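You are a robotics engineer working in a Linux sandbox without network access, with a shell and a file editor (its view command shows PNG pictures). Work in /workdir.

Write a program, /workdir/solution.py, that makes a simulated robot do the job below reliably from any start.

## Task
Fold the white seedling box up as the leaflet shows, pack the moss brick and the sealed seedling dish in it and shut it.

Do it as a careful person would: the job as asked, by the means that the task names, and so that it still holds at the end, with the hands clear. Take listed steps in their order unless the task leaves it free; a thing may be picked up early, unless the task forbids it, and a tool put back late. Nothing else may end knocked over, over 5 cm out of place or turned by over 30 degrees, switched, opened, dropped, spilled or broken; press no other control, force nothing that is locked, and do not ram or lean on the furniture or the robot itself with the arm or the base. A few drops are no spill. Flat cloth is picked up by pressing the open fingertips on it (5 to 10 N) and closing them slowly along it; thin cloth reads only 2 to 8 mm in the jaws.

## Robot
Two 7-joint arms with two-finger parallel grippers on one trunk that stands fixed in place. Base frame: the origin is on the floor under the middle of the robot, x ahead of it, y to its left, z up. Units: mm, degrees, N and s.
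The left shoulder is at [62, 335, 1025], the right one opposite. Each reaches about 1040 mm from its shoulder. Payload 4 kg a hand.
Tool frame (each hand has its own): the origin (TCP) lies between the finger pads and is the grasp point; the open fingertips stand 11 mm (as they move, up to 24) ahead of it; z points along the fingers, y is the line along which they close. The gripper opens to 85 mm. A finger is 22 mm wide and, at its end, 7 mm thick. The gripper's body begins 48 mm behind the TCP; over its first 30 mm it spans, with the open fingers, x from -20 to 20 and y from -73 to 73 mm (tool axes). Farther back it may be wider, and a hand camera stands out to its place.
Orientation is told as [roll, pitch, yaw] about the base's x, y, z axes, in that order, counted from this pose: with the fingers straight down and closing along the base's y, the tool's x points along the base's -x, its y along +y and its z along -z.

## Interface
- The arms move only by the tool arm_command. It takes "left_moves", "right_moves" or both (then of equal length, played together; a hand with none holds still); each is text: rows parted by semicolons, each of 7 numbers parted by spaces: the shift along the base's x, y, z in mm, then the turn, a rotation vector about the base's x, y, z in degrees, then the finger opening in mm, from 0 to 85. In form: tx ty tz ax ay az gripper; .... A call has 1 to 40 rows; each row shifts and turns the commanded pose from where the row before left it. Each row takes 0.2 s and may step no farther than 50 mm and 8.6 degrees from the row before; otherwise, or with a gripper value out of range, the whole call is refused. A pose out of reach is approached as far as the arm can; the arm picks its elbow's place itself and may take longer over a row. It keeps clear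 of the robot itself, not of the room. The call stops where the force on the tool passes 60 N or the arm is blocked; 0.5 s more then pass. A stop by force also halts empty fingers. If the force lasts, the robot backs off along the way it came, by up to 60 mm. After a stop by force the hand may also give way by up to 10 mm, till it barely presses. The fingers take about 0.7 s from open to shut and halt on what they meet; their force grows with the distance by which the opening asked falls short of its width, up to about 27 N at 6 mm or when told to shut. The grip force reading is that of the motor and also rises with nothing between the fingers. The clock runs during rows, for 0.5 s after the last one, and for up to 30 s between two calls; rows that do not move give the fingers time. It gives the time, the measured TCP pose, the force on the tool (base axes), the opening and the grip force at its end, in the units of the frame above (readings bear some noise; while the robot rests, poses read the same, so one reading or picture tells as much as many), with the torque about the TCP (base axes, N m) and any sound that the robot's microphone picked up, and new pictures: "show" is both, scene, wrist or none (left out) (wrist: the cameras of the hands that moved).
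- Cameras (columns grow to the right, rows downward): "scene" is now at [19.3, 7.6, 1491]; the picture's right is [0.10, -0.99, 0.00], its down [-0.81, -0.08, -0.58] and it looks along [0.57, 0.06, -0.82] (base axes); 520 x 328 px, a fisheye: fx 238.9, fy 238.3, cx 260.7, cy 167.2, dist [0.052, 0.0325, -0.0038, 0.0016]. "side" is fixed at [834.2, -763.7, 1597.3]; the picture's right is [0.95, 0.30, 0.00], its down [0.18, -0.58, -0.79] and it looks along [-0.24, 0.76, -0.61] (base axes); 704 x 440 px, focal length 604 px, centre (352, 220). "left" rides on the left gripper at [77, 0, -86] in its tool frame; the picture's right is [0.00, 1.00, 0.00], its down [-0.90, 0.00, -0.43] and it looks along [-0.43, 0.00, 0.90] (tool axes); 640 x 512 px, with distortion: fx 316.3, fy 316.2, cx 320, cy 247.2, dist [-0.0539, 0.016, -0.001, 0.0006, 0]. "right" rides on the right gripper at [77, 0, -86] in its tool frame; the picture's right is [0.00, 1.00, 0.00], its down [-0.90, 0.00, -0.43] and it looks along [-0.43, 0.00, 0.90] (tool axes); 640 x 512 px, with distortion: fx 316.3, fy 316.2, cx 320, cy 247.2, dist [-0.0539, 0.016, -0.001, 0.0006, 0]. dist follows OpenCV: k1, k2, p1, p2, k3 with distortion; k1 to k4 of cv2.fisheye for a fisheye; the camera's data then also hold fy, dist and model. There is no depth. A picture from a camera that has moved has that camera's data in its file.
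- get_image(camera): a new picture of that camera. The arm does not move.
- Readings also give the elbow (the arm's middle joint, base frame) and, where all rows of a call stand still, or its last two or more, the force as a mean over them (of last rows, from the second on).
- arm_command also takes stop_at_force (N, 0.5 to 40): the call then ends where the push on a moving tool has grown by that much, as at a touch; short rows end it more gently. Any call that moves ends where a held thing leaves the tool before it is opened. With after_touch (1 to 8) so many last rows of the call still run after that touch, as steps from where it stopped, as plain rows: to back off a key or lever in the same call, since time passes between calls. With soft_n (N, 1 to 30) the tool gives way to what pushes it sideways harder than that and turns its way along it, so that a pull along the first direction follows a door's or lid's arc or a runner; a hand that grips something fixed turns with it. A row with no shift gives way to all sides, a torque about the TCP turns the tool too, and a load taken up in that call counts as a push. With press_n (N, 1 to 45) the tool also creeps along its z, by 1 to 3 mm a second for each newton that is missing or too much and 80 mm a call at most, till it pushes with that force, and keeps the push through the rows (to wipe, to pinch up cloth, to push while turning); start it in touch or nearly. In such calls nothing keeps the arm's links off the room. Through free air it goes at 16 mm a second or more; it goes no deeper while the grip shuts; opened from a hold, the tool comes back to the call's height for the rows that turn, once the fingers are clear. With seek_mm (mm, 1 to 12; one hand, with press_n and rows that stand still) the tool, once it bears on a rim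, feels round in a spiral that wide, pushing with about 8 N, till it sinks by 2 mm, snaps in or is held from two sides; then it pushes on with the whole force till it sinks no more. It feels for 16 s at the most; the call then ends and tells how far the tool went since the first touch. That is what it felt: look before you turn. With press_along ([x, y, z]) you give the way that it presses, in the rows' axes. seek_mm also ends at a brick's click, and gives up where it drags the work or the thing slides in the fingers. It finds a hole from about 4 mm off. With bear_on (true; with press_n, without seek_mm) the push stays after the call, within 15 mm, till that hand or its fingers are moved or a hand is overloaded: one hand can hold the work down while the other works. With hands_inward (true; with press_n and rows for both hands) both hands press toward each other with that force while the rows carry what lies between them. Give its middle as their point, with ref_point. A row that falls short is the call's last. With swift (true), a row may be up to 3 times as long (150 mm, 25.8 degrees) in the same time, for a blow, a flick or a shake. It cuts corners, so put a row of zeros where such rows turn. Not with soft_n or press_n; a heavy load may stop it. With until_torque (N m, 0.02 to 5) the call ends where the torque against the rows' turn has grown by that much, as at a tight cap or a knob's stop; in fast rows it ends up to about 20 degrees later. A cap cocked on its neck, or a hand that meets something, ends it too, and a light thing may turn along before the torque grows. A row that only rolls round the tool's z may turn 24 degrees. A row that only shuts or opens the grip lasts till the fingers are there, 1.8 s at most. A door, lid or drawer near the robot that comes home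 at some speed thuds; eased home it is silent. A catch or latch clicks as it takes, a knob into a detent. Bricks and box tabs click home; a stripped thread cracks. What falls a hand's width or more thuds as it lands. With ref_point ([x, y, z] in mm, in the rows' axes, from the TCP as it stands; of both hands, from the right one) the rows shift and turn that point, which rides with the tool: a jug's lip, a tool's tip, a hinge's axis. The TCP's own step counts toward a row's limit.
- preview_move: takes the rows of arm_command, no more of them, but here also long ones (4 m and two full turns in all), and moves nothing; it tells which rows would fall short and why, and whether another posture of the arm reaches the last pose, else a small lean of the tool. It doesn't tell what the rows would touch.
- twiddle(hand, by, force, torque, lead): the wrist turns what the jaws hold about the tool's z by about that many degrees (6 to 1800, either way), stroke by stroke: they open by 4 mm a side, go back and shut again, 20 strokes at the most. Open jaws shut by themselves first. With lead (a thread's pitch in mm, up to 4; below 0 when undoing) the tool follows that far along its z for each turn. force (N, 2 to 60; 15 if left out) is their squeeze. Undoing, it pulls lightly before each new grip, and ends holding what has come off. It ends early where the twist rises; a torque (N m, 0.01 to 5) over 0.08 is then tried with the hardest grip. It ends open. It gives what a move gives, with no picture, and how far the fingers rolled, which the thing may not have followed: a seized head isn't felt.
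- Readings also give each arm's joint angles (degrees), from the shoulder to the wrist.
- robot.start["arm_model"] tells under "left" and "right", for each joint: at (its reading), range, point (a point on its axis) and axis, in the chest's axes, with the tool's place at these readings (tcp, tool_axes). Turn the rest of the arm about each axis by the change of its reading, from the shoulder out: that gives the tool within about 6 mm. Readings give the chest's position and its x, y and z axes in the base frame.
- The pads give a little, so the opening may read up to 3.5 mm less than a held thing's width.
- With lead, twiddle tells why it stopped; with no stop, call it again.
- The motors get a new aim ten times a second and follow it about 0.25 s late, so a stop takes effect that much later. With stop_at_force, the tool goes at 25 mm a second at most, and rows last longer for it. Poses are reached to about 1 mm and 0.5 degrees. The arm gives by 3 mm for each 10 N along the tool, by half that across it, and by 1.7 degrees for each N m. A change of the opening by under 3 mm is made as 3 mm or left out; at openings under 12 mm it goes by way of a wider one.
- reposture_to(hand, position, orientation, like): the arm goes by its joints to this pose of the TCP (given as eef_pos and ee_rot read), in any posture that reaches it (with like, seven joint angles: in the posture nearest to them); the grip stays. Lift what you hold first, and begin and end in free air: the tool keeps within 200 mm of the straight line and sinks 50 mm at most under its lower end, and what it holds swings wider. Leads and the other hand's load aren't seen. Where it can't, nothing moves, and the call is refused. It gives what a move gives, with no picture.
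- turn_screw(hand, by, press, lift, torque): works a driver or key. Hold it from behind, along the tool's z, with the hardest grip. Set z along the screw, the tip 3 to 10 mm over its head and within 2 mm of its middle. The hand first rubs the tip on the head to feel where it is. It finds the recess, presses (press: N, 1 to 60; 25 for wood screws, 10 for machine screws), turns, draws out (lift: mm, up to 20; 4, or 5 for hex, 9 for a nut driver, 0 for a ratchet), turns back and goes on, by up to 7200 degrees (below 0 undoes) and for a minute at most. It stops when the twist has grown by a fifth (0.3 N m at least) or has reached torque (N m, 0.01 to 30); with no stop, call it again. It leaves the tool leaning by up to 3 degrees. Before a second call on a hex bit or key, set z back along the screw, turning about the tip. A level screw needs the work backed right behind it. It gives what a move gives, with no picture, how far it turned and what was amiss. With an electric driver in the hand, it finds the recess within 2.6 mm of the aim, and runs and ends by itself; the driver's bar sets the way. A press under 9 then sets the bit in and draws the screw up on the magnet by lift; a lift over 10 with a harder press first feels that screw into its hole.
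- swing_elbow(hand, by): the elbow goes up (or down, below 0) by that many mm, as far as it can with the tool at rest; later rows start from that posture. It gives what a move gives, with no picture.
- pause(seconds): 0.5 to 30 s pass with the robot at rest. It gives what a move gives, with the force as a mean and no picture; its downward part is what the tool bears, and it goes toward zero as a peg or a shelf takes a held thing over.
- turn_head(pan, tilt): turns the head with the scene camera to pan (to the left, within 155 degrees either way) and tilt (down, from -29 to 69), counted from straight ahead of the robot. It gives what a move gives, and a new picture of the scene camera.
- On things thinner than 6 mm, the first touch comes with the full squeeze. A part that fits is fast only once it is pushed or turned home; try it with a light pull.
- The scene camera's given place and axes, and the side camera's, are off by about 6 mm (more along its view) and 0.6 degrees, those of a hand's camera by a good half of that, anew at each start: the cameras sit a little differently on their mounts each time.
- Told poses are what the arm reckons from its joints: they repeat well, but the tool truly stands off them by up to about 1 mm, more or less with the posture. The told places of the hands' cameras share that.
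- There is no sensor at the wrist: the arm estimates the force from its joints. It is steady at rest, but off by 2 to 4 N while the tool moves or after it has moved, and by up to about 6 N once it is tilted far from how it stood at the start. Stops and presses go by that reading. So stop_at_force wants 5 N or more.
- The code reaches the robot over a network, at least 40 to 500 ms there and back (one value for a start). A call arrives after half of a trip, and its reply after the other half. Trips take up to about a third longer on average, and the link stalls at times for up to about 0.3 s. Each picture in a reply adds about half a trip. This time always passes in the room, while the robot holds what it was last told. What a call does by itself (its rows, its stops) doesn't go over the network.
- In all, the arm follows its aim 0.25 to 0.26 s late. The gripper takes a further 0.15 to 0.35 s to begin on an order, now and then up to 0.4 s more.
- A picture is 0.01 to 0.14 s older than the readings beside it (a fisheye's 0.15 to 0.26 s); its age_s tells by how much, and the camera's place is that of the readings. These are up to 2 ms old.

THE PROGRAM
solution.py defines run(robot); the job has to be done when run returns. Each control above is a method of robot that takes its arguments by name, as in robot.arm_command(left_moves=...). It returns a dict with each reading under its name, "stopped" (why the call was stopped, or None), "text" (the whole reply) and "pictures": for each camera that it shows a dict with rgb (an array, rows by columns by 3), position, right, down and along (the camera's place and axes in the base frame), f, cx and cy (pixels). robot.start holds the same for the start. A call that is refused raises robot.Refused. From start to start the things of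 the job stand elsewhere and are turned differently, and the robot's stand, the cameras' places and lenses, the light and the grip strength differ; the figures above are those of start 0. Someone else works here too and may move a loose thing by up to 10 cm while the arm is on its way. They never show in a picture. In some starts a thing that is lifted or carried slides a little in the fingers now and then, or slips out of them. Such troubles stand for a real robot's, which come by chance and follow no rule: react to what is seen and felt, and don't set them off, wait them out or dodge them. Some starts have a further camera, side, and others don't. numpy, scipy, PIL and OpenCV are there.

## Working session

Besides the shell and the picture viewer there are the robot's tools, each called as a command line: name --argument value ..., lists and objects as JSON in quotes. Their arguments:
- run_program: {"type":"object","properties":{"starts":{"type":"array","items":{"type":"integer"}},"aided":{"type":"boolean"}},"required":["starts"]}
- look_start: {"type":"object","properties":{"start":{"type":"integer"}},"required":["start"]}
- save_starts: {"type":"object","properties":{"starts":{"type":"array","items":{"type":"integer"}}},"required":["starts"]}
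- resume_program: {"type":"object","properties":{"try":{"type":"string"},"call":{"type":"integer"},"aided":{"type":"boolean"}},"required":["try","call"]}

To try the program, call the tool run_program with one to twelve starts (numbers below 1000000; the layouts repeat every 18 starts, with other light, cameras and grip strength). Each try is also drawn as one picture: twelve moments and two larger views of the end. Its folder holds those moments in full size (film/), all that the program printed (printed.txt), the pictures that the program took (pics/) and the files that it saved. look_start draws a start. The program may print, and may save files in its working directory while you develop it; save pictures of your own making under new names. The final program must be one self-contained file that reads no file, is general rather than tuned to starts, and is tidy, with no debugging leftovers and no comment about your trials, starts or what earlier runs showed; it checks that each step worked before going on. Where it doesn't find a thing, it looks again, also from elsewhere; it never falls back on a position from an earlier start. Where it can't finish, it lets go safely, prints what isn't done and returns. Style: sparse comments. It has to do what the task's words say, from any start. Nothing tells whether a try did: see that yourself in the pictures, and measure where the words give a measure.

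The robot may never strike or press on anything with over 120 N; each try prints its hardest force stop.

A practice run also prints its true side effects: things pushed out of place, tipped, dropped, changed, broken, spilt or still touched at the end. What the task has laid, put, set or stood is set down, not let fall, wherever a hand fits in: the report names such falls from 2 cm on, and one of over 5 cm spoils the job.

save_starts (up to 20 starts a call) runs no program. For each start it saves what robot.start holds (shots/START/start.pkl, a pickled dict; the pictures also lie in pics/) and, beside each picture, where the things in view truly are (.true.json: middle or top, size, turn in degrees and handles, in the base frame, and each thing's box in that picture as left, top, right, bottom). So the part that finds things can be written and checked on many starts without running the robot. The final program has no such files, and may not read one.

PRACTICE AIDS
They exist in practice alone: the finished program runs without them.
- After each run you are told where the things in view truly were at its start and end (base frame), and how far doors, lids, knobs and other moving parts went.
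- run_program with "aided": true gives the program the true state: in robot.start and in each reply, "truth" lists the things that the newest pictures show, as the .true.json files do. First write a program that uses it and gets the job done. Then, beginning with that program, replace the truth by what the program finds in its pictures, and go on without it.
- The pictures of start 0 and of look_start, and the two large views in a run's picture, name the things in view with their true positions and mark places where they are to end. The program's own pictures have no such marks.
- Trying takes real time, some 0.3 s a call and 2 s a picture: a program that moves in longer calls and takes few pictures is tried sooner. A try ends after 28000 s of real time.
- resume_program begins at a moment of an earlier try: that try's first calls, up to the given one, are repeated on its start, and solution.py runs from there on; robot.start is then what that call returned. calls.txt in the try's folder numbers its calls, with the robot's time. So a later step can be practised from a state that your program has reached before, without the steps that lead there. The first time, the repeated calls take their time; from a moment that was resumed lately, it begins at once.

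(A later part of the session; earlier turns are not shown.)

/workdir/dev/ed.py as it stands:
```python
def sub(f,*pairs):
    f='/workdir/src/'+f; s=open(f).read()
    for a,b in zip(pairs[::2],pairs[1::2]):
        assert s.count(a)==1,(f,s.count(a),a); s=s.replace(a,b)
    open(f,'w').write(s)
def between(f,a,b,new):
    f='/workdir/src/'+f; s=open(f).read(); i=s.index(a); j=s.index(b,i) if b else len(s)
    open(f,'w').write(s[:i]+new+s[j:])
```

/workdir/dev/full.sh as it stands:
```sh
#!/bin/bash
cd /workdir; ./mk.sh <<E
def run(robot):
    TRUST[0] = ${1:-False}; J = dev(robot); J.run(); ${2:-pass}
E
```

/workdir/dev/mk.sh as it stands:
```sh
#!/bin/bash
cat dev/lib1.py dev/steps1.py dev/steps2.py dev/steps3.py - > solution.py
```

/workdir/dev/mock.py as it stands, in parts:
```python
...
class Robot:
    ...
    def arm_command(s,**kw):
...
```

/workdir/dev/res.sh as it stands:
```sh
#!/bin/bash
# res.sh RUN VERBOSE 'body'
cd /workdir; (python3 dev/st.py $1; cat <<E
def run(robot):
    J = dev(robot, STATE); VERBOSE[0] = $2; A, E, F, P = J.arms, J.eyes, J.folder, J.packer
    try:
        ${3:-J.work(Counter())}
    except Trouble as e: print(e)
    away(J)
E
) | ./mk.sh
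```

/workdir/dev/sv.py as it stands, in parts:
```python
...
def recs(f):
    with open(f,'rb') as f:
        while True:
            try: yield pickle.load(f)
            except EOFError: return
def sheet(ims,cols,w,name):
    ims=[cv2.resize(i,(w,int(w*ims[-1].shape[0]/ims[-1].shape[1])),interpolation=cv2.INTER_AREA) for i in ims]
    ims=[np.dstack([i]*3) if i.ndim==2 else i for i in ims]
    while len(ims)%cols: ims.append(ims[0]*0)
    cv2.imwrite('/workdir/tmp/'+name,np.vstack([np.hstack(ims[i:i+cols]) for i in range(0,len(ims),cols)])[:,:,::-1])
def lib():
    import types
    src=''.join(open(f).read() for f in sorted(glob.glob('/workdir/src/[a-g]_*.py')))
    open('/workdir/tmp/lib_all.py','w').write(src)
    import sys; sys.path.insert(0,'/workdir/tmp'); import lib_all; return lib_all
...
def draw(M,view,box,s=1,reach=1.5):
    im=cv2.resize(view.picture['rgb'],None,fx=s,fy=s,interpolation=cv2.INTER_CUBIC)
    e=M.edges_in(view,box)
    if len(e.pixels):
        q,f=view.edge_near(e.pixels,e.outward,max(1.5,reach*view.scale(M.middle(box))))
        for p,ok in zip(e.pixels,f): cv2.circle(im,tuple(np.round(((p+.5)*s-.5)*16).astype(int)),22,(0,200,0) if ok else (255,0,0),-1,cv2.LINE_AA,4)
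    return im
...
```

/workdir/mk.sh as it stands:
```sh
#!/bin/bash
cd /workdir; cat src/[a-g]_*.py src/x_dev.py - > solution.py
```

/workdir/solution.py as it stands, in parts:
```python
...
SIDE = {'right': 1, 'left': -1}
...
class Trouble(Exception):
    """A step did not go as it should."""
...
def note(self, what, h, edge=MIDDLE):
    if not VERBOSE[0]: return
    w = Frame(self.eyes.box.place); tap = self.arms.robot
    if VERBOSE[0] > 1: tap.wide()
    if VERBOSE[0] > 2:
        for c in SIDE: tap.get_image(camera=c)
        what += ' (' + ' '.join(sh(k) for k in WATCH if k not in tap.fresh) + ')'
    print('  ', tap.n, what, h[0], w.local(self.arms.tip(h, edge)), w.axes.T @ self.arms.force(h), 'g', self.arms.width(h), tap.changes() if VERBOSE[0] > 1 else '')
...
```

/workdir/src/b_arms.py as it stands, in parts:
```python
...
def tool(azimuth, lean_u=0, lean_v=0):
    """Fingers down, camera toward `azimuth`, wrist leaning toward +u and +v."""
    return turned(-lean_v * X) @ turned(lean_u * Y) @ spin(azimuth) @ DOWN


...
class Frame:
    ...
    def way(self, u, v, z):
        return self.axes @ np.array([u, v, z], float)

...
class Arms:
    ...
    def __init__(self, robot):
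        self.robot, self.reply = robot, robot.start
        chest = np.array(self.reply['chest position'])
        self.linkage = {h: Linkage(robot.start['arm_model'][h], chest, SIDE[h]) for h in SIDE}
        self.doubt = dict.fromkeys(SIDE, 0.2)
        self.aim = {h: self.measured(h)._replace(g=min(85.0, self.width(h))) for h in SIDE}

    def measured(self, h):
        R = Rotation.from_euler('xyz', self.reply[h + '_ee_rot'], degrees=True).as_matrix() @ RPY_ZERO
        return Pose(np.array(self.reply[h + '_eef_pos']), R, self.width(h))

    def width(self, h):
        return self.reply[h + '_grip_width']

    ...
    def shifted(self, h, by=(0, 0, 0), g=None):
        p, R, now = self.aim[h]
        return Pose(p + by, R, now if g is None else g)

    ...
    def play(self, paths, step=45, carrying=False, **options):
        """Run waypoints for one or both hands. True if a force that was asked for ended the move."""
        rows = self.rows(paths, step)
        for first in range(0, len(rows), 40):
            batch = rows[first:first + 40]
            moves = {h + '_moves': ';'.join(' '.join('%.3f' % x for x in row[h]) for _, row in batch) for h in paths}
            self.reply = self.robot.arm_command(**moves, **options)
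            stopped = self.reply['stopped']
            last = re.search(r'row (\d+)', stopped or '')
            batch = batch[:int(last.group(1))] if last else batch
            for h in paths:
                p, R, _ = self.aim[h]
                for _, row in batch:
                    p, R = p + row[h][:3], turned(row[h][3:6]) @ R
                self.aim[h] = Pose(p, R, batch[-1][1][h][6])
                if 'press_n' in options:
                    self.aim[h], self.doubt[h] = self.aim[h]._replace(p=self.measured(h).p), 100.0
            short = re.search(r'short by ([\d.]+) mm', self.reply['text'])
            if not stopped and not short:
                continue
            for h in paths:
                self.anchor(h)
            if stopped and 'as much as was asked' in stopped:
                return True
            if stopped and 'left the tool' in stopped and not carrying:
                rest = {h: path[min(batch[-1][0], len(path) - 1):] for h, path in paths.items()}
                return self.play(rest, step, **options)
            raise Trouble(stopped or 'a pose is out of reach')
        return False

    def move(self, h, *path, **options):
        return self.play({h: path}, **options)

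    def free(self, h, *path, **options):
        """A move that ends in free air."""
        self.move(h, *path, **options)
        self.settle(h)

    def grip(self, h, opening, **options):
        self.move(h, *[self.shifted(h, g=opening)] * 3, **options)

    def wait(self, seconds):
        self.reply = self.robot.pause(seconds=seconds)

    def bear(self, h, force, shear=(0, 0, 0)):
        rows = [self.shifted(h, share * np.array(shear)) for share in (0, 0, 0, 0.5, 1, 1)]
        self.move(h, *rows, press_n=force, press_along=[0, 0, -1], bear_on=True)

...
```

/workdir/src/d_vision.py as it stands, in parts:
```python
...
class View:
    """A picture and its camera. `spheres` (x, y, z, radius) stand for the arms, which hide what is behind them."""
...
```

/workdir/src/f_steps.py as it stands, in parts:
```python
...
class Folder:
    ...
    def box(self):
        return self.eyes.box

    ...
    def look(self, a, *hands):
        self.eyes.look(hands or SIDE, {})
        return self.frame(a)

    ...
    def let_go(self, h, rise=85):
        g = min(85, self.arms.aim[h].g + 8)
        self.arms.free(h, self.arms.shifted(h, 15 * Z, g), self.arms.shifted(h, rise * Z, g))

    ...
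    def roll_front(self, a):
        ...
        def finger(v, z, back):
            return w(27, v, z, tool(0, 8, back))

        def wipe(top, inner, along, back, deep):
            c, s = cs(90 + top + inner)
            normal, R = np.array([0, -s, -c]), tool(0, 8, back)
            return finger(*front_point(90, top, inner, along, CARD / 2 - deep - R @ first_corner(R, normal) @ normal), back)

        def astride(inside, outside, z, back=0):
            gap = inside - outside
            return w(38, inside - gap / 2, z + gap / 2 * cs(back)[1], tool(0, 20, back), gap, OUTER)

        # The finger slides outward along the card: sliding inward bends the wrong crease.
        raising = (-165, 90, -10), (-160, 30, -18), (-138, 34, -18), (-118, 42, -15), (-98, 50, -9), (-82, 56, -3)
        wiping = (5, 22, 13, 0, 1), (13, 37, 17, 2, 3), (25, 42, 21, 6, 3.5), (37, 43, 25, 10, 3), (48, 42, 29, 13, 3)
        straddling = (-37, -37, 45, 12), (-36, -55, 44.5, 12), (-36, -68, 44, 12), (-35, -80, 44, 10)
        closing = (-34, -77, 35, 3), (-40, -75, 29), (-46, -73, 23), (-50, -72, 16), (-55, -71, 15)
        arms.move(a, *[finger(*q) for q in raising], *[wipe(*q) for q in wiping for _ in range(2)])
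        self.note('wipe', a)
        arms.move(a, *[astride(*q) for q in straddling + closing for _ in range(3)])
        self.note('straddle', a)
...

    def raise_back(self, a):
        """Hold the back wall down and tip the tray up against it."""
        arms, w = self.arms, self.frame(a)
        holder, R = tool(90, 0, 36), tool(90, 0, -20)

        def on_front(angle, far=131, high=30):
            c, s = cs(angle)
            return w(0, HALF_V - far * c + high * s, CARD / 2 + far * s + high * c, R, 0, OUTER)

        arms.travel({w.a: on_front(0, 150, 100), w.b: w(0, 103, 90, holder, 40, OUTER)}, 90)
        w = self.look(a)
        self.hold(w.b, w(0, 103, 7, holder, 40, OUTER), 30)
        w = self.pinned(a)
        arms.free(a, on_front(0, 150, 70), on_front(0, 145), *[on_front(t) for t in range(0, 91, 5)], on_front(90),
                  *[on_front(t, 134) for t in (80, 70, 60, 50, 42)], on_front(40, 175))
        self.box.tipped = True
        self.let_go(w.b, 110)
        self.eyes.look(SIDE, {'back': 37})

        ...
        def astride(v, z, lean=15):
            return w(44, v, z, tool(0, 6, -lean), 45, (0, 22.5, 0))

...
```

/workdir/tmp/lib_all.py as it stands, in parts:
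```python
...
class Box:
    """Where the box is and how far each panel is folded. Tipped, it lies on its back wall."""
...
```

resume_program --try "runs/123_start22" --call 152 --aided true

```text
start 22: the program ran to its end; ended at 409 s after 25 calls; force stops 0; side effects: seedling box front is still touched; seedling box roll is still touched; seedling box inner is still touched; picture: runs/125_start22/film.png
truly, at the start (base frame, mm): white seedling box middle [535.0, -4.0, 741.0], turned -8.0 degrees; moss brick middle [497.0, -197.0, 748.0], turned -144.0 degrees; white seedling box inside top [536.0, -2.0, 743.0], turned -8.0 degrees; sealed seedling dish middle [643.0, -217.0, 748.0], turned 85.0 degrees; white seedling box lid middle [559.0, 164.0, 741.0], turned to -0.0 degrees (shut 90.0, open 0.0); white seedling box back wall middle [547.0, 83.0, 741.0], turned to -0.0 degrees (shut 90.0, open 0.0); white seedling box left lid wing middle [463.0, 180.0, 741.0], turned to 0.0 degrees (shut 90.0, open 0.0); white seedling box left back ear middle [441.0, 97.0, 741.0], turned to 0.0 degrees (shut 90.0, open 0.0); white seedling box lid flap middle [569.0, 241.0, 741.0], turned to 0.0 degrees (shut 90.0, open 0.0); white seedling box right lid wing middle [655.0, 153.0, 741.0], turned to 0.0 degrees (shut 90.0, open 0.0); white seedling box right back ear middle [653.0, 67.0, 741.0], turned to 0.0 degrees (shut 90.0, open 0.0); white seedling box left side middle [429.0, 11.0, 741.0], turned to 0.0 degrees (shut 90.0, open 0.0); white seedling box right side middle [641.0, -18.0, 741.0], turned to 0.0 degrees (shut 90.0, open 0.0); box leaflet middle [779.0, 263.0, 873.0], turned -47.0 degrees; white seedling box front wall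 middle [523.0, -90.0, 741.0], turned to -0.0 degrees (shut 90.0, open 0.0); white seedling box left front ear middle [417.0, -77.0, 741.0], turned to -0.0 degrees (shut 90.0, open 0.0)
truly, at the end (base frame, mm): white seedling box middle [499.0, 28.0, 742.0], turned -40.0 degrees; moss brick middle [497.0, -197.0, 748.0], turned -144.0 degrees; white seedling box inside top [500.0, 29.0, 743.0], turned -40.0 degrees; sealed seedling dish middle [643.0, -217.0, 748.0], turned 85.0 degrees; white seedling box right front ear middle [504.0, -59.0, 761.0], turned to 89.6 degrees (shut 90.0, open 0.0); white seedling box wall top middle [458.0, -21.0, 782.0], turned to 94.4 degrees (shut 90.0, open 0.0); white seedling box front wall middle [456.0, -23.0, 762.0], turned to 89.9 degrees (shut 90.0, open 0.0); white seedling box inner wall middle [460.0, -18.0, 762.0], turned to 86.3 degrees (shut 90.0, open 0.0); white seedling box left side middle [433.0, 83.0, 762.0], turned to 91.9 degrees (shut 90.0, open 0.0); white seedling box right side middle [565.0, -27.0, 762.0], turned to 91.9 degrees (shut 90.0, open 0.0); white seedling box left back ear middle [492.0, 117.0, 761.0], turned to 87.2 degrees (shut 90.0, open 0.0); white seedling box right back ear middle [588.0, 38.0, 761.0], turned to 86.7 degrees (shut 90.0, open 0.0); white seedling box back wall middle [554.0, 95.0, 742.0], turned to -0.3 degrees (shut 90.0, open 0.0); white seedling box left lid wing middle [534.0, 222.0, 742.0], turned to 0.0 degrees (shut 90.0, open 0.0); white seedling box lid middle [607.0, 158.0, 742.0], turned to 0.0 degrees (shut 90.0, open 0.0); white seedling box right lid wing middle [683.0, 98.0, 742.0], turned to 0.0 degrees (shut 90.0, open 0.0)
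truly, parts that move: white seedling box lid turns from 90 (shut) to 0 (open) degrees: -0 at the start, -0 to 0.1 on the way, 0 at the end; white seedling box back wall turns from 90 (shut) to 0 (open) degrees: -0 at the start, -0.5 to 0.3 on the way, -0.3 at the end; white seedling box left lid wing turns from 90 (shut) to 0 (open) degrees: 0 at the start, 0 to 0 on the way, 0 at the end; white seedling box left back ear turns from 90 (shut) to 0 (open) degrees: 0 at the start, 0 to 87.2 on the way, 87.2 at the end; white seedling box lid flap turns from 90 (shut) to 0 (open) degrees: 0 at the start, 0 to 0 on the way, 0 at the end; white seedling box right lid wing turns from 90 (shut) to 0 (open) degrees: 0 at the start, 0 to 0 on the way, 0 at the end; white seedling box right back ear turns from 90 (shut) to 0 (open) degrees: 0 at the start, 0 to 86.8 on the way, 86.7 at the end; white seedling box left side turns from 90 (shut) to 0 (open) degrees: 0 at the start, 0 to 92.2 on the way, 91.9 at the end
   6 press l [-54.9 -63.4  48. ] [-9.8  1.3 43.8] g 0.0 @498,29,-40 FRO 91 INN 121 lbe 87 ls 92 rbe 87 rfe 90 rs 92 TOP 59
       90.7 58.6 120.7 43.5
   9 13 r [ 26.1 -61.6  21.4] [-0.4 -0.   0.1] g 12.8 INN 105 TOP 70
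       89.9 70.5 105.1 0.6
   12 0 r [ 26.  -61.8  21.6] [ 0.8 -0.4  0.4] g 9.3 INN 110
       89.9 70.3 109.8 43.9
   15 35 r [ 26.2 -61.6  21.5] [  0.2 -11.2  35.8] g 9.3 
       89.9 71.0 109.1 43.4
   19 up r [ 27.3 -63.   16.2] [-0.1 -0.3  0.5] g 14.1 INN 106 TOP 73
       89.6 72.7 105.8 0.1
   21 0 r [ 27.2 -61.8  15.9] [-0.7  1.8  0.8] g 9.6 
       90.4 73.9 106.4 43.8
  !! 22 heard: click, click
   23 35 r [ 27.3 -61.7  13.4] [-0.6 -8.  34.4] g 9.6 INN 86 TOP 94
       90.0 94.4 86.4 44.0
```

```bash
cd /workdir && ls runs/125_start22/pics | grep left | grep png | tail -5 && python3 - <<'E'
import glob,cv2,numpy as np
fs=sorted(glob.glob('runs/125_start22/pics/*left.png'))[-5:]
ims=[cv2.imread(f) for f in fs]
ims=[cv2.resize(i[170:400,150:490],None,fx=1.7,fy=1.7,interpolation=cv2.INTER_CUBIC)[::-1,::-1] for i in (ims[0],ims[2],ims[3],ims[4])]
cv2.imwrite('tmp/a.png',np.vstack([np.hstack(ims[:2]),np.hstack(ims[2:])]))
E
```

```text
193_left.png
196_left.png
199_left.png
202_left.png
211_left.png
```

View /workdir/tmp/a.png

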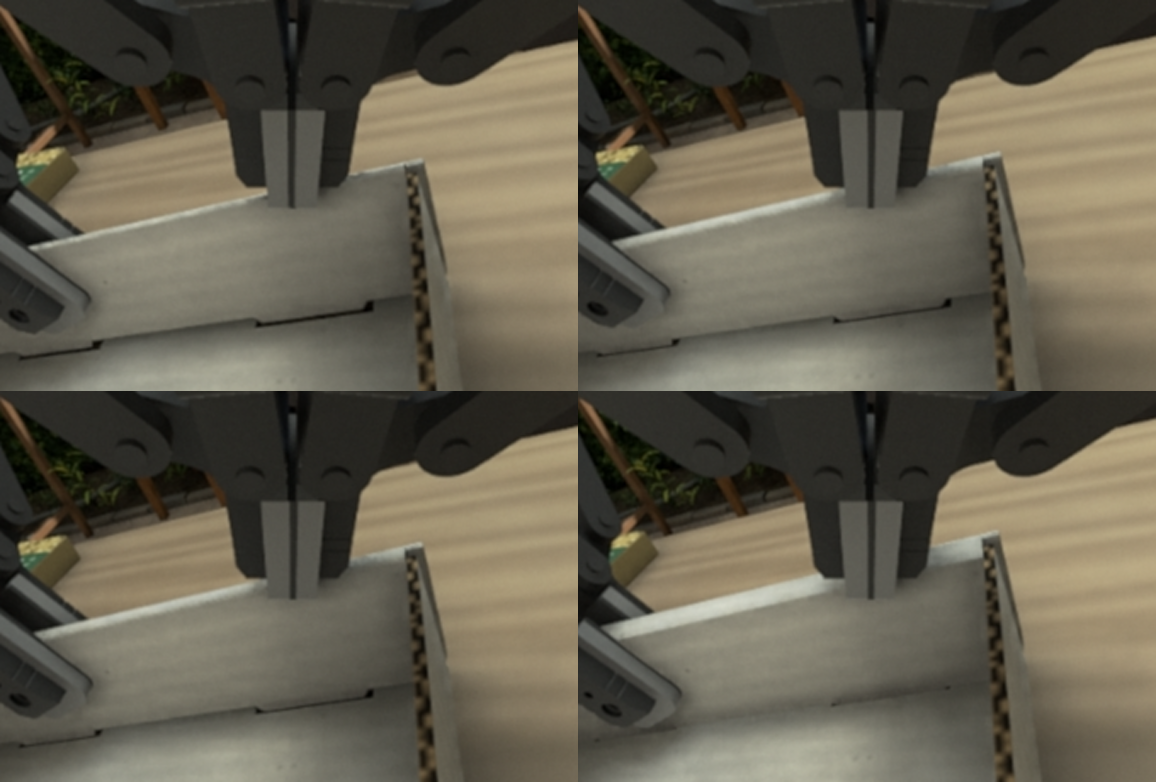

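```bash
cd /workdir && python3 - <<'E'
import sys; sys.path.insert(0,'dev')
from ed import *
between('f_steps.py',"        # The finger slides outward","    def raise_back",'''        closing = (-40, -75, 29), (-46, -73, 23), (-50, -72, 16), (-55, -71, 15)
        if self.box.angle['top'] + self.box.angle['inner'] < 75:
            raising = (-165, 90, -10), (-160, 30, -18), (-138, 34, -18), (-118, 42, -15), (-98, 50, -9), (-82, 56, -3)
            wiping = (5, 25, 13, 0, 1), (10, 42, 17, 2, 3), (15, 52, 21, 6, 3.5), (20, 60, 25, 10, 3), (20, 70, 28, 13, 3)
            straddling = (-37, -37, 47, 12), (-36, -55, 46, 12), (-36, -68, 45, 12), (-35, -80, 44, 10), (-34, -77, 35, 3)
            arms.move(a, *[finger(*q) for q in raising], *[wipe(*q) for q in wiping for _ in range(2)])
        else:
            straddling = (-20, -82, 44, -15), (-7, -69, 51, -15), (-32, -69, 46, -15), (-34, -72, 38, -5)
            arms.move(a, *[astride(*q, -15) for q in ((-40, -115, 100), (-40, -115, 42), (-32, -98, 42))])
        self.note('wipe', a)
        arms.move(a, *[astride(*q) for q in (*straddling, *closing) for _ in range(3)])
        self.note('straddle', a)
        self.box.angle.update(front=52, top=40, inner=76)
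        arms.grip(a, 0)
        for _ in range(3):
            if 12 < arms.width(a) < 26:  # the tabs have caught on the floor
                arms.move(a, *[arms.shifted(a, 3 * Z)] * 3)
        self.note('squeezed', a)
        if not 6 < arms.width(a) < 12:
            raise Trouble('the front wall is not between the fingers')
        self.let_go(w.b, 70)
        locked = self.press_tabs(w)
        arms.grip(a, 36)
        arms.free(a, arms.shifted(a, w.way(12, 0, 35)), arms.shifted(a, w.way(35, 0, 95)))
        arms.free(w.b, arms.shifted(w.b, 60 * Z))
        self.eyes.look(SIDE, {'front': 90, 'top': 90, 'inner': 90} if locked else {'front': 52})

    def press_tabs(self, w):
        """Both hands push the squeezed wall down till its tabs click. Easing the grip lets them find their slots."""
        arms, R = self.arms, tool(90, -20, 15)
        arms.free(w.b, w(-55, -62, 75, R), w(-55, -62, 54, R))
        clicks = arms.clicks
        for force in (25, 45):
            arms.bear(w.b, force)
        for _ in range(5):
            for force in (45, 2):
                arms.bear(w.a, force)
                self.note('press', w.a)
            if arms.clicks > clicks:
                return True
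            arms.grip(w.a, 14)
            arms.wait(2)
            self.note('eased', w.a)
            arms.grip(w.a, 0)
        return False

''')
sub('b_arms.py',"""            self.reply = self.robot.arm_command(**moves, **options)
""","""            self.hear(self.robot.arm_command(**moves, **options))
""")
sub('b_arms.py',"""        self.reply = self.robot.pause(seconds=seconds)
""","""        self.hear(self.robot.pause(seconds=seconds))
""")
sub('b_arms.py',"""    def measured(self, h):""","""    def hear(self, reply):
        self.reply = reply
        self.clicks += len(re.findall('heard:.*click', reply['text']))

    def measured(self, h):""")
sub('b_arms.py',"self.robot, self.reply = robot, robot.start","self.robot, self.reply, self.clicks = robot, robot.start, 0")
E
dev/res.sh 114_start22,123_start22 2 "F.roll_front(J.planner.role('roll'))" && python3 -m py_compile solution.py && echo ok; sed -n '134,138p;165,168p' runs/123_start22/calls.txt
```

```text
ok
134 352.6 s arm_command
135 352.8 s get_image
136 353.0 s get_image
137 357.8 s arm_command
138 357.9 s get_image
165 398.3 s get_image
166 398.6 s get_image
167 402.4 s turn_head
```

resume_program --try "runs/123_start22" --call 136 --aided true

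```text
start 22: the program ran to its end; ended at 414 s after 38 calls; force stops 0; side effects: none; picture: runs/126_start22/film.png
truly, at the start (base frame, mm): white seedling box middle [535.0, -4.0, 741.0], turned -8.0 degrees; moss brick middle [497.0, -197.0, 748.0], turned -144.0 degrees; white seedling box inside top [536.0, -2.0, 743.0], turned -8.0 degrees; sealed seedling dish middle [643.0, -217.0, 748.0], turned 85.0 degrees; white seedling box lid middle [559.0, 164.0, 741.0], turned to -0.0 degrees (shut 90.0, open 0.0); white seedling box back wall middle [547.0, 83.0, 741.0], turned to -0.0 degrees (shut 90.0, open 0.0); white seedling box left lid wing middle [463.0, 180.0, 741.0], turned to 0.0 degrees (shut 90.0, open 0.0); white seedling box left back ear middle [441.0, 97.0, 741.0], turned to 0.0 degrees (shut 90.0, open 0.0); white seedling box lid flap middle [569.0, 241.0, 741.0], turned to 0.0 degrees (shut 90.0, open 0.0); white seedling box right lid wing middle [655.0, 153.0, 741.0], turned to 0.0 degrees (shut 90.0, open 0.0); white seedling box right back ear middle [653.0, 67.0, 741.0], turned to 0.0 degrees (shut 90.0, open 0.0); white seedling box left side middle [429.0, 11.0, 741.0], turned to 0.0 degrees (shut 90.0, open 0.0); white seedling box right side middle [641.0, -18.0, 741.0], turned to 0.0 degrees (shut 90.0, open 0.0); box leaflet middle [779.0, 263.0, 873.0], turned -47.0 degrees; white seedling box front wall middle [523.0, -90.0, 741.0], turned to -0.0 degrees (shut 90.0, open 0.0); white seedling box left front ear middle [417.0, -77.0, 741.0], turned to -0.0 degrees (shut 90.0, open 0.0)
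truly, at the end (base frame, mm): white seedling box middle [498.0, 27.0, 742.0], turned -40.0 degrees; moss brick middle [497.0, -197.0, 748.0], turned -144.0 degrees; white seedling box inside top [499.0, 28.0, 743.0], turned -40.0 degrees; sealed seedling dish middle [643.0, -217.0, 748.0], turned 85.0 degrees; white seedling box wall top middle [457.0, -22.0, 782.0], turned to 92.9 degrees (shut 90.0, open 0.0); white seedling box left side middle [433.0, 82.0, 762.0], turned to 91.9 degrees (shut 90.0, open 0.0); white seedling box inner wall middle [460.0, -19.0, 762.0], turned to 86.1 degrees (shut 90.0, open 0.0); white seedling box front wall middle [455.0, -24.0, 762.0], turned to 89.3 degrees (shut 90.0, open 0.0); white seedling box right front ear middle [504.0, -60.0, 761.0], turned to 89.5 degrees (shut 90.0, open 0.0); white seedling box right side middle [564.0, -28.0, 762.0], turned to 91.9 degrees (shut 90.0, open 0.0); white seedling box left back ear middle [492.0, 117.0, 761.0], turned to 87.2 degrees (shut 90.0, open 0.0); white seedling box right back ear middle [588.0, 36.0, 761.0], turned to 86.7 degrees (shut 90.0, open 0.0); white seedling box back wall middle [554.0, 94.0, 742.0], turned to -0.1 degrees (shut 90.0, open 0.0); white seedling box left lid wing middle [534.0, 221.0, 742.0], turned to 0.0 degrees (shut 90.0, open 0.0); white seedling box lid middle [607.0, 157.0, 742.0], turned to 0.0 degrees (shut 90.0, open 0.0); white seedling box right lid wing middle [683.0, 96.0, 742.0], turned to 0.0 degrees (shut 90.0, open 0.0)
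truly, parts that move: white seedling box lid turns from 90 (shut) to 0 (open) degrees: -0 at the start, -0.1 to 0.1 on the way, 0 at the end; white seedling box back wall turns from 90 (shut) to 0 (open) degrees: -0 at the start, -0.5 to 0.3 on the way, -0.1 at the end; white seedling box left lid wing turns from 90 (shut) to 0 (open) degrees: 0 at the start, 0 to 0 on the way, 0 at the end; white seedling box left back ear turns from 90 (shut) to 0 (open) degrees: 0 at the start, 0 to 87.2 on the way, 87.2 at the end; white seedling box lid flap turns from 90 (shut) to 0 (open) degrees: 0 at the start, 0 to 0 on the way, 0 at the end; white seedling box right lid wing turns from 90 (shut) to 0 (open) degrees: 0 at the start, 0 to 0 on the way, 0 at the end; white seedling box right back ear turns from 90 (shut) to 0 (open) degrees: 0 at the start, 0 to 86.8 on the way, 86.7 at the end; white seedling box left side turns from 90 (shut) to 0 (open) degrees: 0 at the start, 0 to 92.2 on the way, 91.9 at the end
   4 @496,30,-40 FRO 35 INN 31 lbe 87 lfe 88 ls 92 rbe 87 rfe 88 rs 92
   11 wipe r [ 26.  -36.3  52.9] [ 1.8 -3.1  4.8] g 0.0 FRO 91 INN 72 lfe 90 rfe 90 TOP 16
   13 straddle r [ 26.9 -59.4  21.6] [-0.9  6.8  4.2] g 18.9 @496,28,-40 INN 138
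   16 squeezed r [ 26.9 -64.1  21.2] [ 1.9 -0.5 -1.6] g 9.9 INN 126 TOP 50
   22 press r [ 28.1 -63.4  20.1] [  2.6 -13.2  44.1] g 9.3 @498,28,-40 INN 111 TOP 69
   24 press r [ 28.3 -63.5  20. ] [ 4.3 -0.7  2.4] g 9.3 
   27 eased r [ 26.2 -63.6  18.6] [ 0.8 -0.3  1.2] g 14.1 INN 106 TOP 73
  !! 29 heard: click, click
   30 press r [ 26.8 -63.2  16.7] [ -0.1 -13.1  46. ] g 9.6 INN 86 TOP 94
   32 press r [ 26.8 -63.4  16.7] [2.1 0.8 1.5] g 9.6
```

resume_program --try "runs/123_start22" --call 166 --aided true

```text
start 22: the program ran to its end; ended at 454 s after 37 calls; force stops 0; side effects: none; picture: runs/127_start22/film.png
truly, at the start (base frame, mm): white seedling box middle [535.0, -4.0, 741.0], turned -8.0 degrees; moss brick middle [497.0, -197.0, 748.0], turned -144.0 degrees; white seedling box inside top [536.0, -2.0, 743.0], turned -8.0 degrees; sealed seedling dish middle [643.0, -217.0, 748.0], turned 85.0 degrees; white seedling box lid middle [559.0, 164.0, 741.0], turned to -0.0 degrees (shut 90.0, open 0.0); white seedling box back wall middle [547.0, 83.0, 741.0], turned to -0.0 degrees (shut 90.0, open 0.0); white seedling box left lid wing middle [463.0, 180.0, 741.0], turned to 0.0 degrees (shut 90.0, open 0.0); white seedling box left back ear middle [441.0, 97.0, 741.0], turned to 0.0 degrees (shut 90.0, open 0.0); white seedling box lid flap middle [569.0, 241.0, 741.0], turned to 0.0 degrees (shut 90.0, open 0.0); white seedling box right lid wing middle [655.0, 153.0, 741.0], turned to 0.0 degrees (shut 90.0, open 0.0); white seedling box right back ear middle [653.0, 67.0, 741.0], turned to 0.0 degrees (shut 90.0, open 0.0); white seedling box left side middle [429.0, 11.0, 741.0], turned to 0.0 degrees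 (shut 90.0, open 0.0); white seedling box right side middle [641.0, -18.0, 741.0], turned to 0.0 degrees (shut 90.0, open 0.0); box leaflet middle [779.0, 263.0, 873.0], turned -47.0 degrees; white seedling box front wall middle [523.0, -90.0, 741.0], turned to -0.0 degrees (shut 90.0, open 0.0); white seedling box left front ear middle [417.0, -77.0, 741.0], turned to -0.0 degrees (shut 90.0, open 0.0)
truly, at the end (base frame, mm): white seedling box middle [505.0, 32.0, 742.0], turned -40.0 degrees; moss brick middle [497.0, -197.0, 748.0], turned -144.0 degrees; white seedling box inside top [506.0, 34.0, 743.0], turned -40.0 degrees; sealed seedling dish middle [643.0, -217.0, 748.0], turned 85.0 degrees; white seedling box wall top middle [464.0, -16.0, 782.0], turned to 92.4 degrees (shut 90.0, open 0.0); white seedling box left side middle [439.0, 88.0, 762.0], turned to 91.9 degrees (shut 90.0, open 0.0); white seedling box inner wall middle [466.0, -13.0, 762.0], turned to 86.6 degrees (shut 90.0, open 0.0); white seedling box front wall middle [462.0, -19.0, 762.0], turned to 89.3 degrees (shut 90.0, open 0.0); white seedling box right front ear middle [510.0, -55.0, 761.0], turned to 89.5 degrees (shut 90.0, open 0.0); white seedling box right side middle [570.0, -23.0, 762.0], turned to 91.9 degrees (shut 90.0, open 0.0); white seedling box left back ear middle [498.0, 122.0, 761.0], turned to 87.0 degrees (shut 90.0, open 0.0); white seedling box right back ear middle [594.0, 42.0, 761.0], turned to 86.7 degrees (shut 90.0, open 0.0); white seedling box back wall middle [561.0, 99.0, 742.0], turned to -0.0 degrees (shut 90.0, open 0.0); white seedling box left lid wing middle [541.0, 226.0, 742.0], turned to 0.0 degrees (shut 90.0, open 0.0); white seedling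 box lid middle [614.0, 162.0, 742.0], turned to 0.0 degrees (shut 90.0, open 0.0); white seedling box right lid wing middle [690.0, 101.0, 742.0], turned to 0.0 degrees (shut 90.0, open 0.0)
truly, parts that move: white seedling box lid turns from 90 (shut) to 0 (open) degrees: -0 at the start, -0.1 to 0.1 on the way, 0 at the end; white seedling box back wall turns from 90 (shut) to 0 (open) degrees: -0 at the start, -0.6 to 0.3 on the way, -0 at the end; white seedling box left lid wing turns from 90 (shut) to 0 (open) degrees: 0 at the start, 0 to 0 on the way, 0 at the end; white seedling box left back ear turns from 90 (shut) to 0 (open) degrees: 0 at the start, 0 to 87.2 on the way, 87 at the end; white seedling box lid flap turns from 90 (shut) to 0 (open) degrees: 0 at the start, 0 to 0 on the way, 0 at the end; white seedling box right lid wing turns from 90 (shut) to 0 (open) degrees: 0 at the start, 0 to 0 on the way, 0 at the end; white seedling box right back ear turns from 90 (shut) to 0 (open) degrees: 0 at the start, 0 to 86.8 on the way, 86.7 at the end; white seedling box left side turns from 90 (shut) to 0 (open) degrees: 0 at the start, 0 to 92.2 on the way, 91.9 at the end
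   4 @502,34,-40 FRO 52 INN 76 lbe 87 lfe 88 ls 92 rbe 87 rfe 88 rs 92 TOP 39
   11 wipe r [ 28.  -66.4  37.9] [ 0.4 -0.8  0.7] g 65.9 
   13 straddle r [ 28.1 -61.6  19.5] [0.8 2.3 1.4] g 16.3 @503,32,-40 FRO 89 INN 115 TOP 50
   15 squeezed r [ 28.2 -64.4  19.1] [ 0.8 -3.1  0.8] g 9.3 INN 122 TOP 56
   21 press r [ 28.8 -62.6  18. ] [  1.5 -14.3  45.2] g 9.3 INN 110 TOP 70
   23 press r [ 29.  -62.7  17.8] [ 4.9 -1.1  2.7] g 9.3 
   26 eased r [ 27.9 -63.2  16.5] [ 0.7 -1.6  0.4] g 14.1 @505,33,-40 INN 106 TOP 73
  !! 27 heard: click, click
   29 press r [ 28.4 -62.6  14.9] [ -0.  -14.3  46.2] g 9.6 INN 87 TOP 94
   31 press r [ 28.4 -62.9  14.9] [2.5 0.5 1.9] g 9.6
```

```bash
cd /workdir && dev/full.sh False && python3 -m py_compile solution.py && echo ok
```

```text
ok
```

run_program --starts '[21]' --aided true

```text
start 21: the program ran to its end; ended at 616 s after 279 calls; force stops 0; side effects: none; picture: runs/128_start21/film.png
truly, at the start (base frame, mm): white seedling box middle [434.0, 136.0, 741.0], turned -75.0 degrees; moss brick middle [615.0, -51.0, 748.0], turned -32.0 degrees; white seedling box inside top [436.0, 136.0, 743.0], turned -75.0 degrees; sealed seedling dish middle [743.0, 52.0, 748.0], turned -26.0 degrees; red vent plug middle [693.0, -134.0, 750.0], turned 135.0 degrees; white seedling box left back ear middle [490.0, 261.0, 741.0], turned to 0.0 degrees (shut 90.0, open 0.0); white seedling box left side middle [406.0, 239.0, 741.0], turned to 0.0 degrees (shut 90.0, open 0.0); white seedling box back wall middle [518.0, 158.0, 741.0], turned to -0.0 degrees (shut 90.0, open 0.0); white seedling box left lid wing middle [574.0, 274.0, 741.0], turned to 0.0 degrees (shut 90.0, open 0.0); white seedling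 box right side middle [462.0, 32.0, 741.0], turned to 0.0 degrees (shut 90.0, open 0.0); red vent plug middle [739.0, -180.0, 750.0], turned 135.0 degrees; white seedling box lid middle [597.0, 180.0, 741.0], turned to -0.0 degrees (shut 90.0, open 0.0); white seedling box right back ear middle [545.0, 55.0, 741.0], turned to 0.0 degrees (shut 90.0, open 0.0); white seedling box right front ear middle [376.0, 9.0, 741.0], turned to -0.0 degrees (shut 90.0, open 0.0); orange float middle [760.0, -258.0, 773.0], turned 135.0 degrees; white seedling box left front ear middle [320.0, 216.0, 741.0], turned to -0.0 degrees (shut 90.0, open 0.0)
truly, at the end (base frame, mm): white seedling box middle [429.0, 88.0, 741.0], turned -49.0 degrees; moss brick middle [409.0, 114.0, 751.0], turned -49.0 degrees; white seedling box inside top [431.0, 90.0, 743.0], turned -49.0 degrees; sealed seedling dish middle [457.0, 60.0, 751.0], turned -56.0 degrees; white seedling box left back ear middle [437.0, 177.0, 761.0], turned to 89.4 degrees (shut 90.0, open 0.0); white seedling box left lid wing middle [381.0, 152.0, 767.0], turned to 98.5 degrees (shut 90.0, open 0.0); white seedling box left side middle [373.0, 154.0, 762.0], turned to 91.5 degrees (shut 90.0, open 0.0); white seedling box back wall middle [481.0, 133.0, 762.0], turned to 87.0 degrees (shut 90.0, open 0.0); white seedling box lid middle [435.0, 93.0, 782.0], turned to 93.1 degrees (shut 90.0, open 0.0); box leaflet middle [767.0, 402.0, 873.0], turned -49.0 degrees; white seedling box left front ear middle [342.0, 93.0, 761.0], turned to 89.5 degrees (shut 90.0, open 0.0); white seedling box right back ear middle [518.0, 82.0, 762.0], turned to 89.3 degrees (shut 90.0, open 0.0); white seedling box wall top middle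 [381.0, 47.0, 782.0], turned to 92.2 degrees (shut 90.0, open 0.0); white seedling box lid flap middle [387.0, 52.0, 766.0], turned to 86.1 degrees (shut 90.0, open 0.0); white seedling box inner wall middle [384.0, 50.0, 762.0], turned to 86.8 degrees (shut 90.0, open 0.0)
truly, parts that move: white seedling box left back ear turns from 90 (shut) to 0 (open) degrees: 0 at the start, -78.9 to 90 on the way, 89.4 at the end; white seedling box left side turns from 90 (shut) to 0 (open) degrees: 0 at the start, 0 to 160.8 on the way, 91.5 at the end; white seedling box back wall turns from 90 (shut) to 0 (open) degrees: -0 at the start, -0.6 to 90.6 on the way, 87 at the end; white seedling box left lid wing turns from 90 (shut) to 0 (open) degrees: 0 at the start, 0 to 172 on the way, 98.5 at the end; white seedling box right side turns from 90 (shut) to 0 (open) degrees: 0 at the start, 0 to 160.3 on the way, 90.3 at the end; white seedling box lid turns from 90 (shut) to 0 (open) degrees: -0 at the start, -0.2 to 93.1 on the way, 93.1 at the end; white seedling box right back ear turns from 90 (shut) to 0 (open) degrees: 0 at the start, -77.6 to 90 on the way, 89.3 at the end; white seedling box right front ear turns from 90 (shut) to 0 (open) degrees: -0 at the start, -77.7 to 90.2 on the way, 89.5 at the end
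survey [433.7 136.  -74.9] [-0.3 -0.   0.1] [-1. -1.] [-1.  0.]
18 fold_side r
   34 @435,135,-75 rbe -44 rfe -44 rs 96
44 fold_side l
   60 @492,163,-80 lbe -45 lfe -45 ls 96 rs 93
60 fold_ears r
   73 rbe 86 rfe 86
73 fold_ears l
   86 @501,165,-79 lbe 87 lfe 87 ls 92
86 raise_front r
   101 INN 29 TOP 4
   106 FRO 35
106 roll_front r
  !! 127 heard: click, click
   135 @502,163,-79 FRO 89 INN 86 lfe 90 rfe 90 TOP 93 | {'TOP': (82, 93)}
145 raise_back r
   157 @428,90,-75 BAC 33
157 fold_wing r
   173 rw 98 | {'rw': (51, 98)}
173 fold_wing l
   189 @430,91,-75 lw 99
189 fold_flap r
   205 FLA 44
205 set_tray_down r
220 pack 
   right 144.0 129.84753426674754 -10
   223 moss brick [615.5 -49.  148. ] 0.84 off [0.5 2. ] 0 z 8
   233 moss brick [411.3 117.4 130. ] 0.68 off [0.3 0.4] 0 z 11
233 pack 
   left 340.0 -50.03967970807534 -10
   236 seedling dish [748.  55.   0.] 0.78 off [5. 3.] 26 z 8
   246 seedling dish [458.1  61.9   0. ] 0.40 off [ 0.1 -0.1] 57 z 11
246 shut_lid r
   273 @429,88,-49 BAC 87 FLA 86 lbe 89 LID 93 rbe 89 rs 90 | {'FLA': (68, 86)}
The box is folded, packed and shut.
```

```bash
cd /workdir && cat > dev/vt.py <<'E'
import sys,glob,time,pickle; sys.path.insert(0,'/workdir/dev')
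from sv import *
M=lib()
def sh(k): return ''.join(x[0] for x in k.split()) if ' ' in k else k[:3].upper()
def views(r):
    V=[]
    for v in r['views']:
        p=dict(v['picture']); p['rgb']=cv2.imdecode(p['rgb'],1); V.append(M.View(v['name'],p,v['spheres'],r['mounts'][v['name']]))
    return V
def data(runs=None,kind='fit'):
    for f in sorted(glob.glob('/workdir/runs/*/looks2.pkl')):
        run=f.split('/')[-2]
        if runs and not any(run.startswith(x) for x in runs): continue
        for i,r in enumerate(recs(f)):
            if r['kind']==kind and r['true'] is not None: r['id']='%s:%d'%(run[:3]+'_'+run[9:],r['n']); yield r
E
python3 - <<'E'
import sys; sys.path.insert(0,'dev')
from vt import *
from collections import Counter
C=Counter(); bad=[]
for r in data():
    C[r['id'].split(':')[0]]+=1
    T=M.Box(*r['true']); G=M.Box(*r['got'])
    b={sh(k):(round(G.angle[k]),round(T.angle[k])) for k in r['ranges'] if abs(G.angle[k]-T.angle[k])>12 and k in r['fresh']}
    if (b or r['err']) and len(r['ranges'])<8: print(r['id'],b,r['err'] or '')
print(dict(C))
E
```

```text
069_13:43 {'rs': (48, 69)} 
069_13:165 {'FRO': (22, 51)} the box is not as expected
069_13:205 {} the box is not as expected
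081_13:14 {} the box is not as expected
082_13:39 {} the box is not as expected
084_13:37 {'rw': (48, 89)} 
085_13:9 {} the box is not as expected
086_13:15 {} the box is not as expected
088_13:48 {} the box is not as expected
090_13:42 {'FLA': (67, 86)} 
091_13:40 {'FLA': (61, 86)} 
092_19:29 {} the box is not as expected
092_19:57 {} the box is not as expected
092_19:85 {} the box is not as expected
092_19:114 {} the box is not as expected
095_19:33 {'rs': (46, 68)} 
095_19:227 {'rw': (49, 89)} 
095_19:242 {'lw': (50, 90)} 
095_19:364 {'FLA': (68, 86)} 
099_20:33 {'ls': (48, 69)} 
099_22:183 {'FRO': (89, 52), 'TOP': (90, 37), 'INN': (89, 69)} the box is not as expected
099_33:33 {'ls': (49, 69)} 
099_33:58 {'rs': (48, 68)} 
099_33:285 {'FLA': (63, 86)} 
103_33:30 {'ls': (48, 87)} 
104_33:17 {'rs': (47, 78), 'rfe': (5, -22), 'rbe': (-5, -22)} 
104_33:42 {'ls': (48, 77), 'lfe': (3, -19), 'lbe': (5, -19)} 
107_33:23 {'ls': (49, 80)} 
107_33:43 {} the box is not as expected
108_33:45 {'rfe': (12, -44)} 
112_33:40 {'INN': (103, 88)} 
113_33:36 {'INN': (19, 87)} 
123_22:54 {'FRO': (89, 52), 'TOP': (90, 39), 'INN': (89, 76)} the box is not as expected
128_21:173 {'rw': (51, 98)} 
128_21:273 {'FLA': (68, 86)} 
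{'069_13': 26, '070_13': 2, '071_13': 2, '072_13': 2, '073_13': 2, '074_13': 2, '075_13': 3, '076_13': 2, '077_13': 2, '078_13': 3, '079_13': 3, '080_13': 2, '081_13': 2, '082_13': 2, '084_13': 15, '085_13': 2, '086_13': 2, '088_13': 7, '089_13': 8, '090_13': 2, '091_13': 2, '092_19': 11, '095_19': 49, '096_19': 2, '097_19': 6, '099_20': 45, '099_22': 47, '099_29': 45, '099_33': 42, '100_22': 2, '101_22': 1, '103_33': 3, '104_33': 20, '105_22': 3, '106_33': 18, '107_33': 6, '108_33': 21, '109_33': 2, '110_33': 3, '111_33': 3, '112_33': 3, '113_33': 3, '114_22': 42, '115_22': 2, '116_22': 2, '117_22': 2, '118_22': 2, '119_22': 2, '120_22': 3, '121_22': 6, '123_22': 7, '126_22': 3, '127_22': 3, '128_21': 42}
```

```bash
cd /workdir && python3 - <<'E'
import sys; sys.path.insert(0,'dev')
from vt import *
want=['128_21:173','128_21:273','099_20:33','108_33:45','123_22:54','113_33:36']
ims=[]
for r in data(['128','099','108','123','113']):
    if r['id'] in want:
        T=M.Box(*r['true'])
        for v in views(r): ims.append(draw(M,v,T))
sheet(ims,4,480,'a.png')
E
```

```text
(no output)
```

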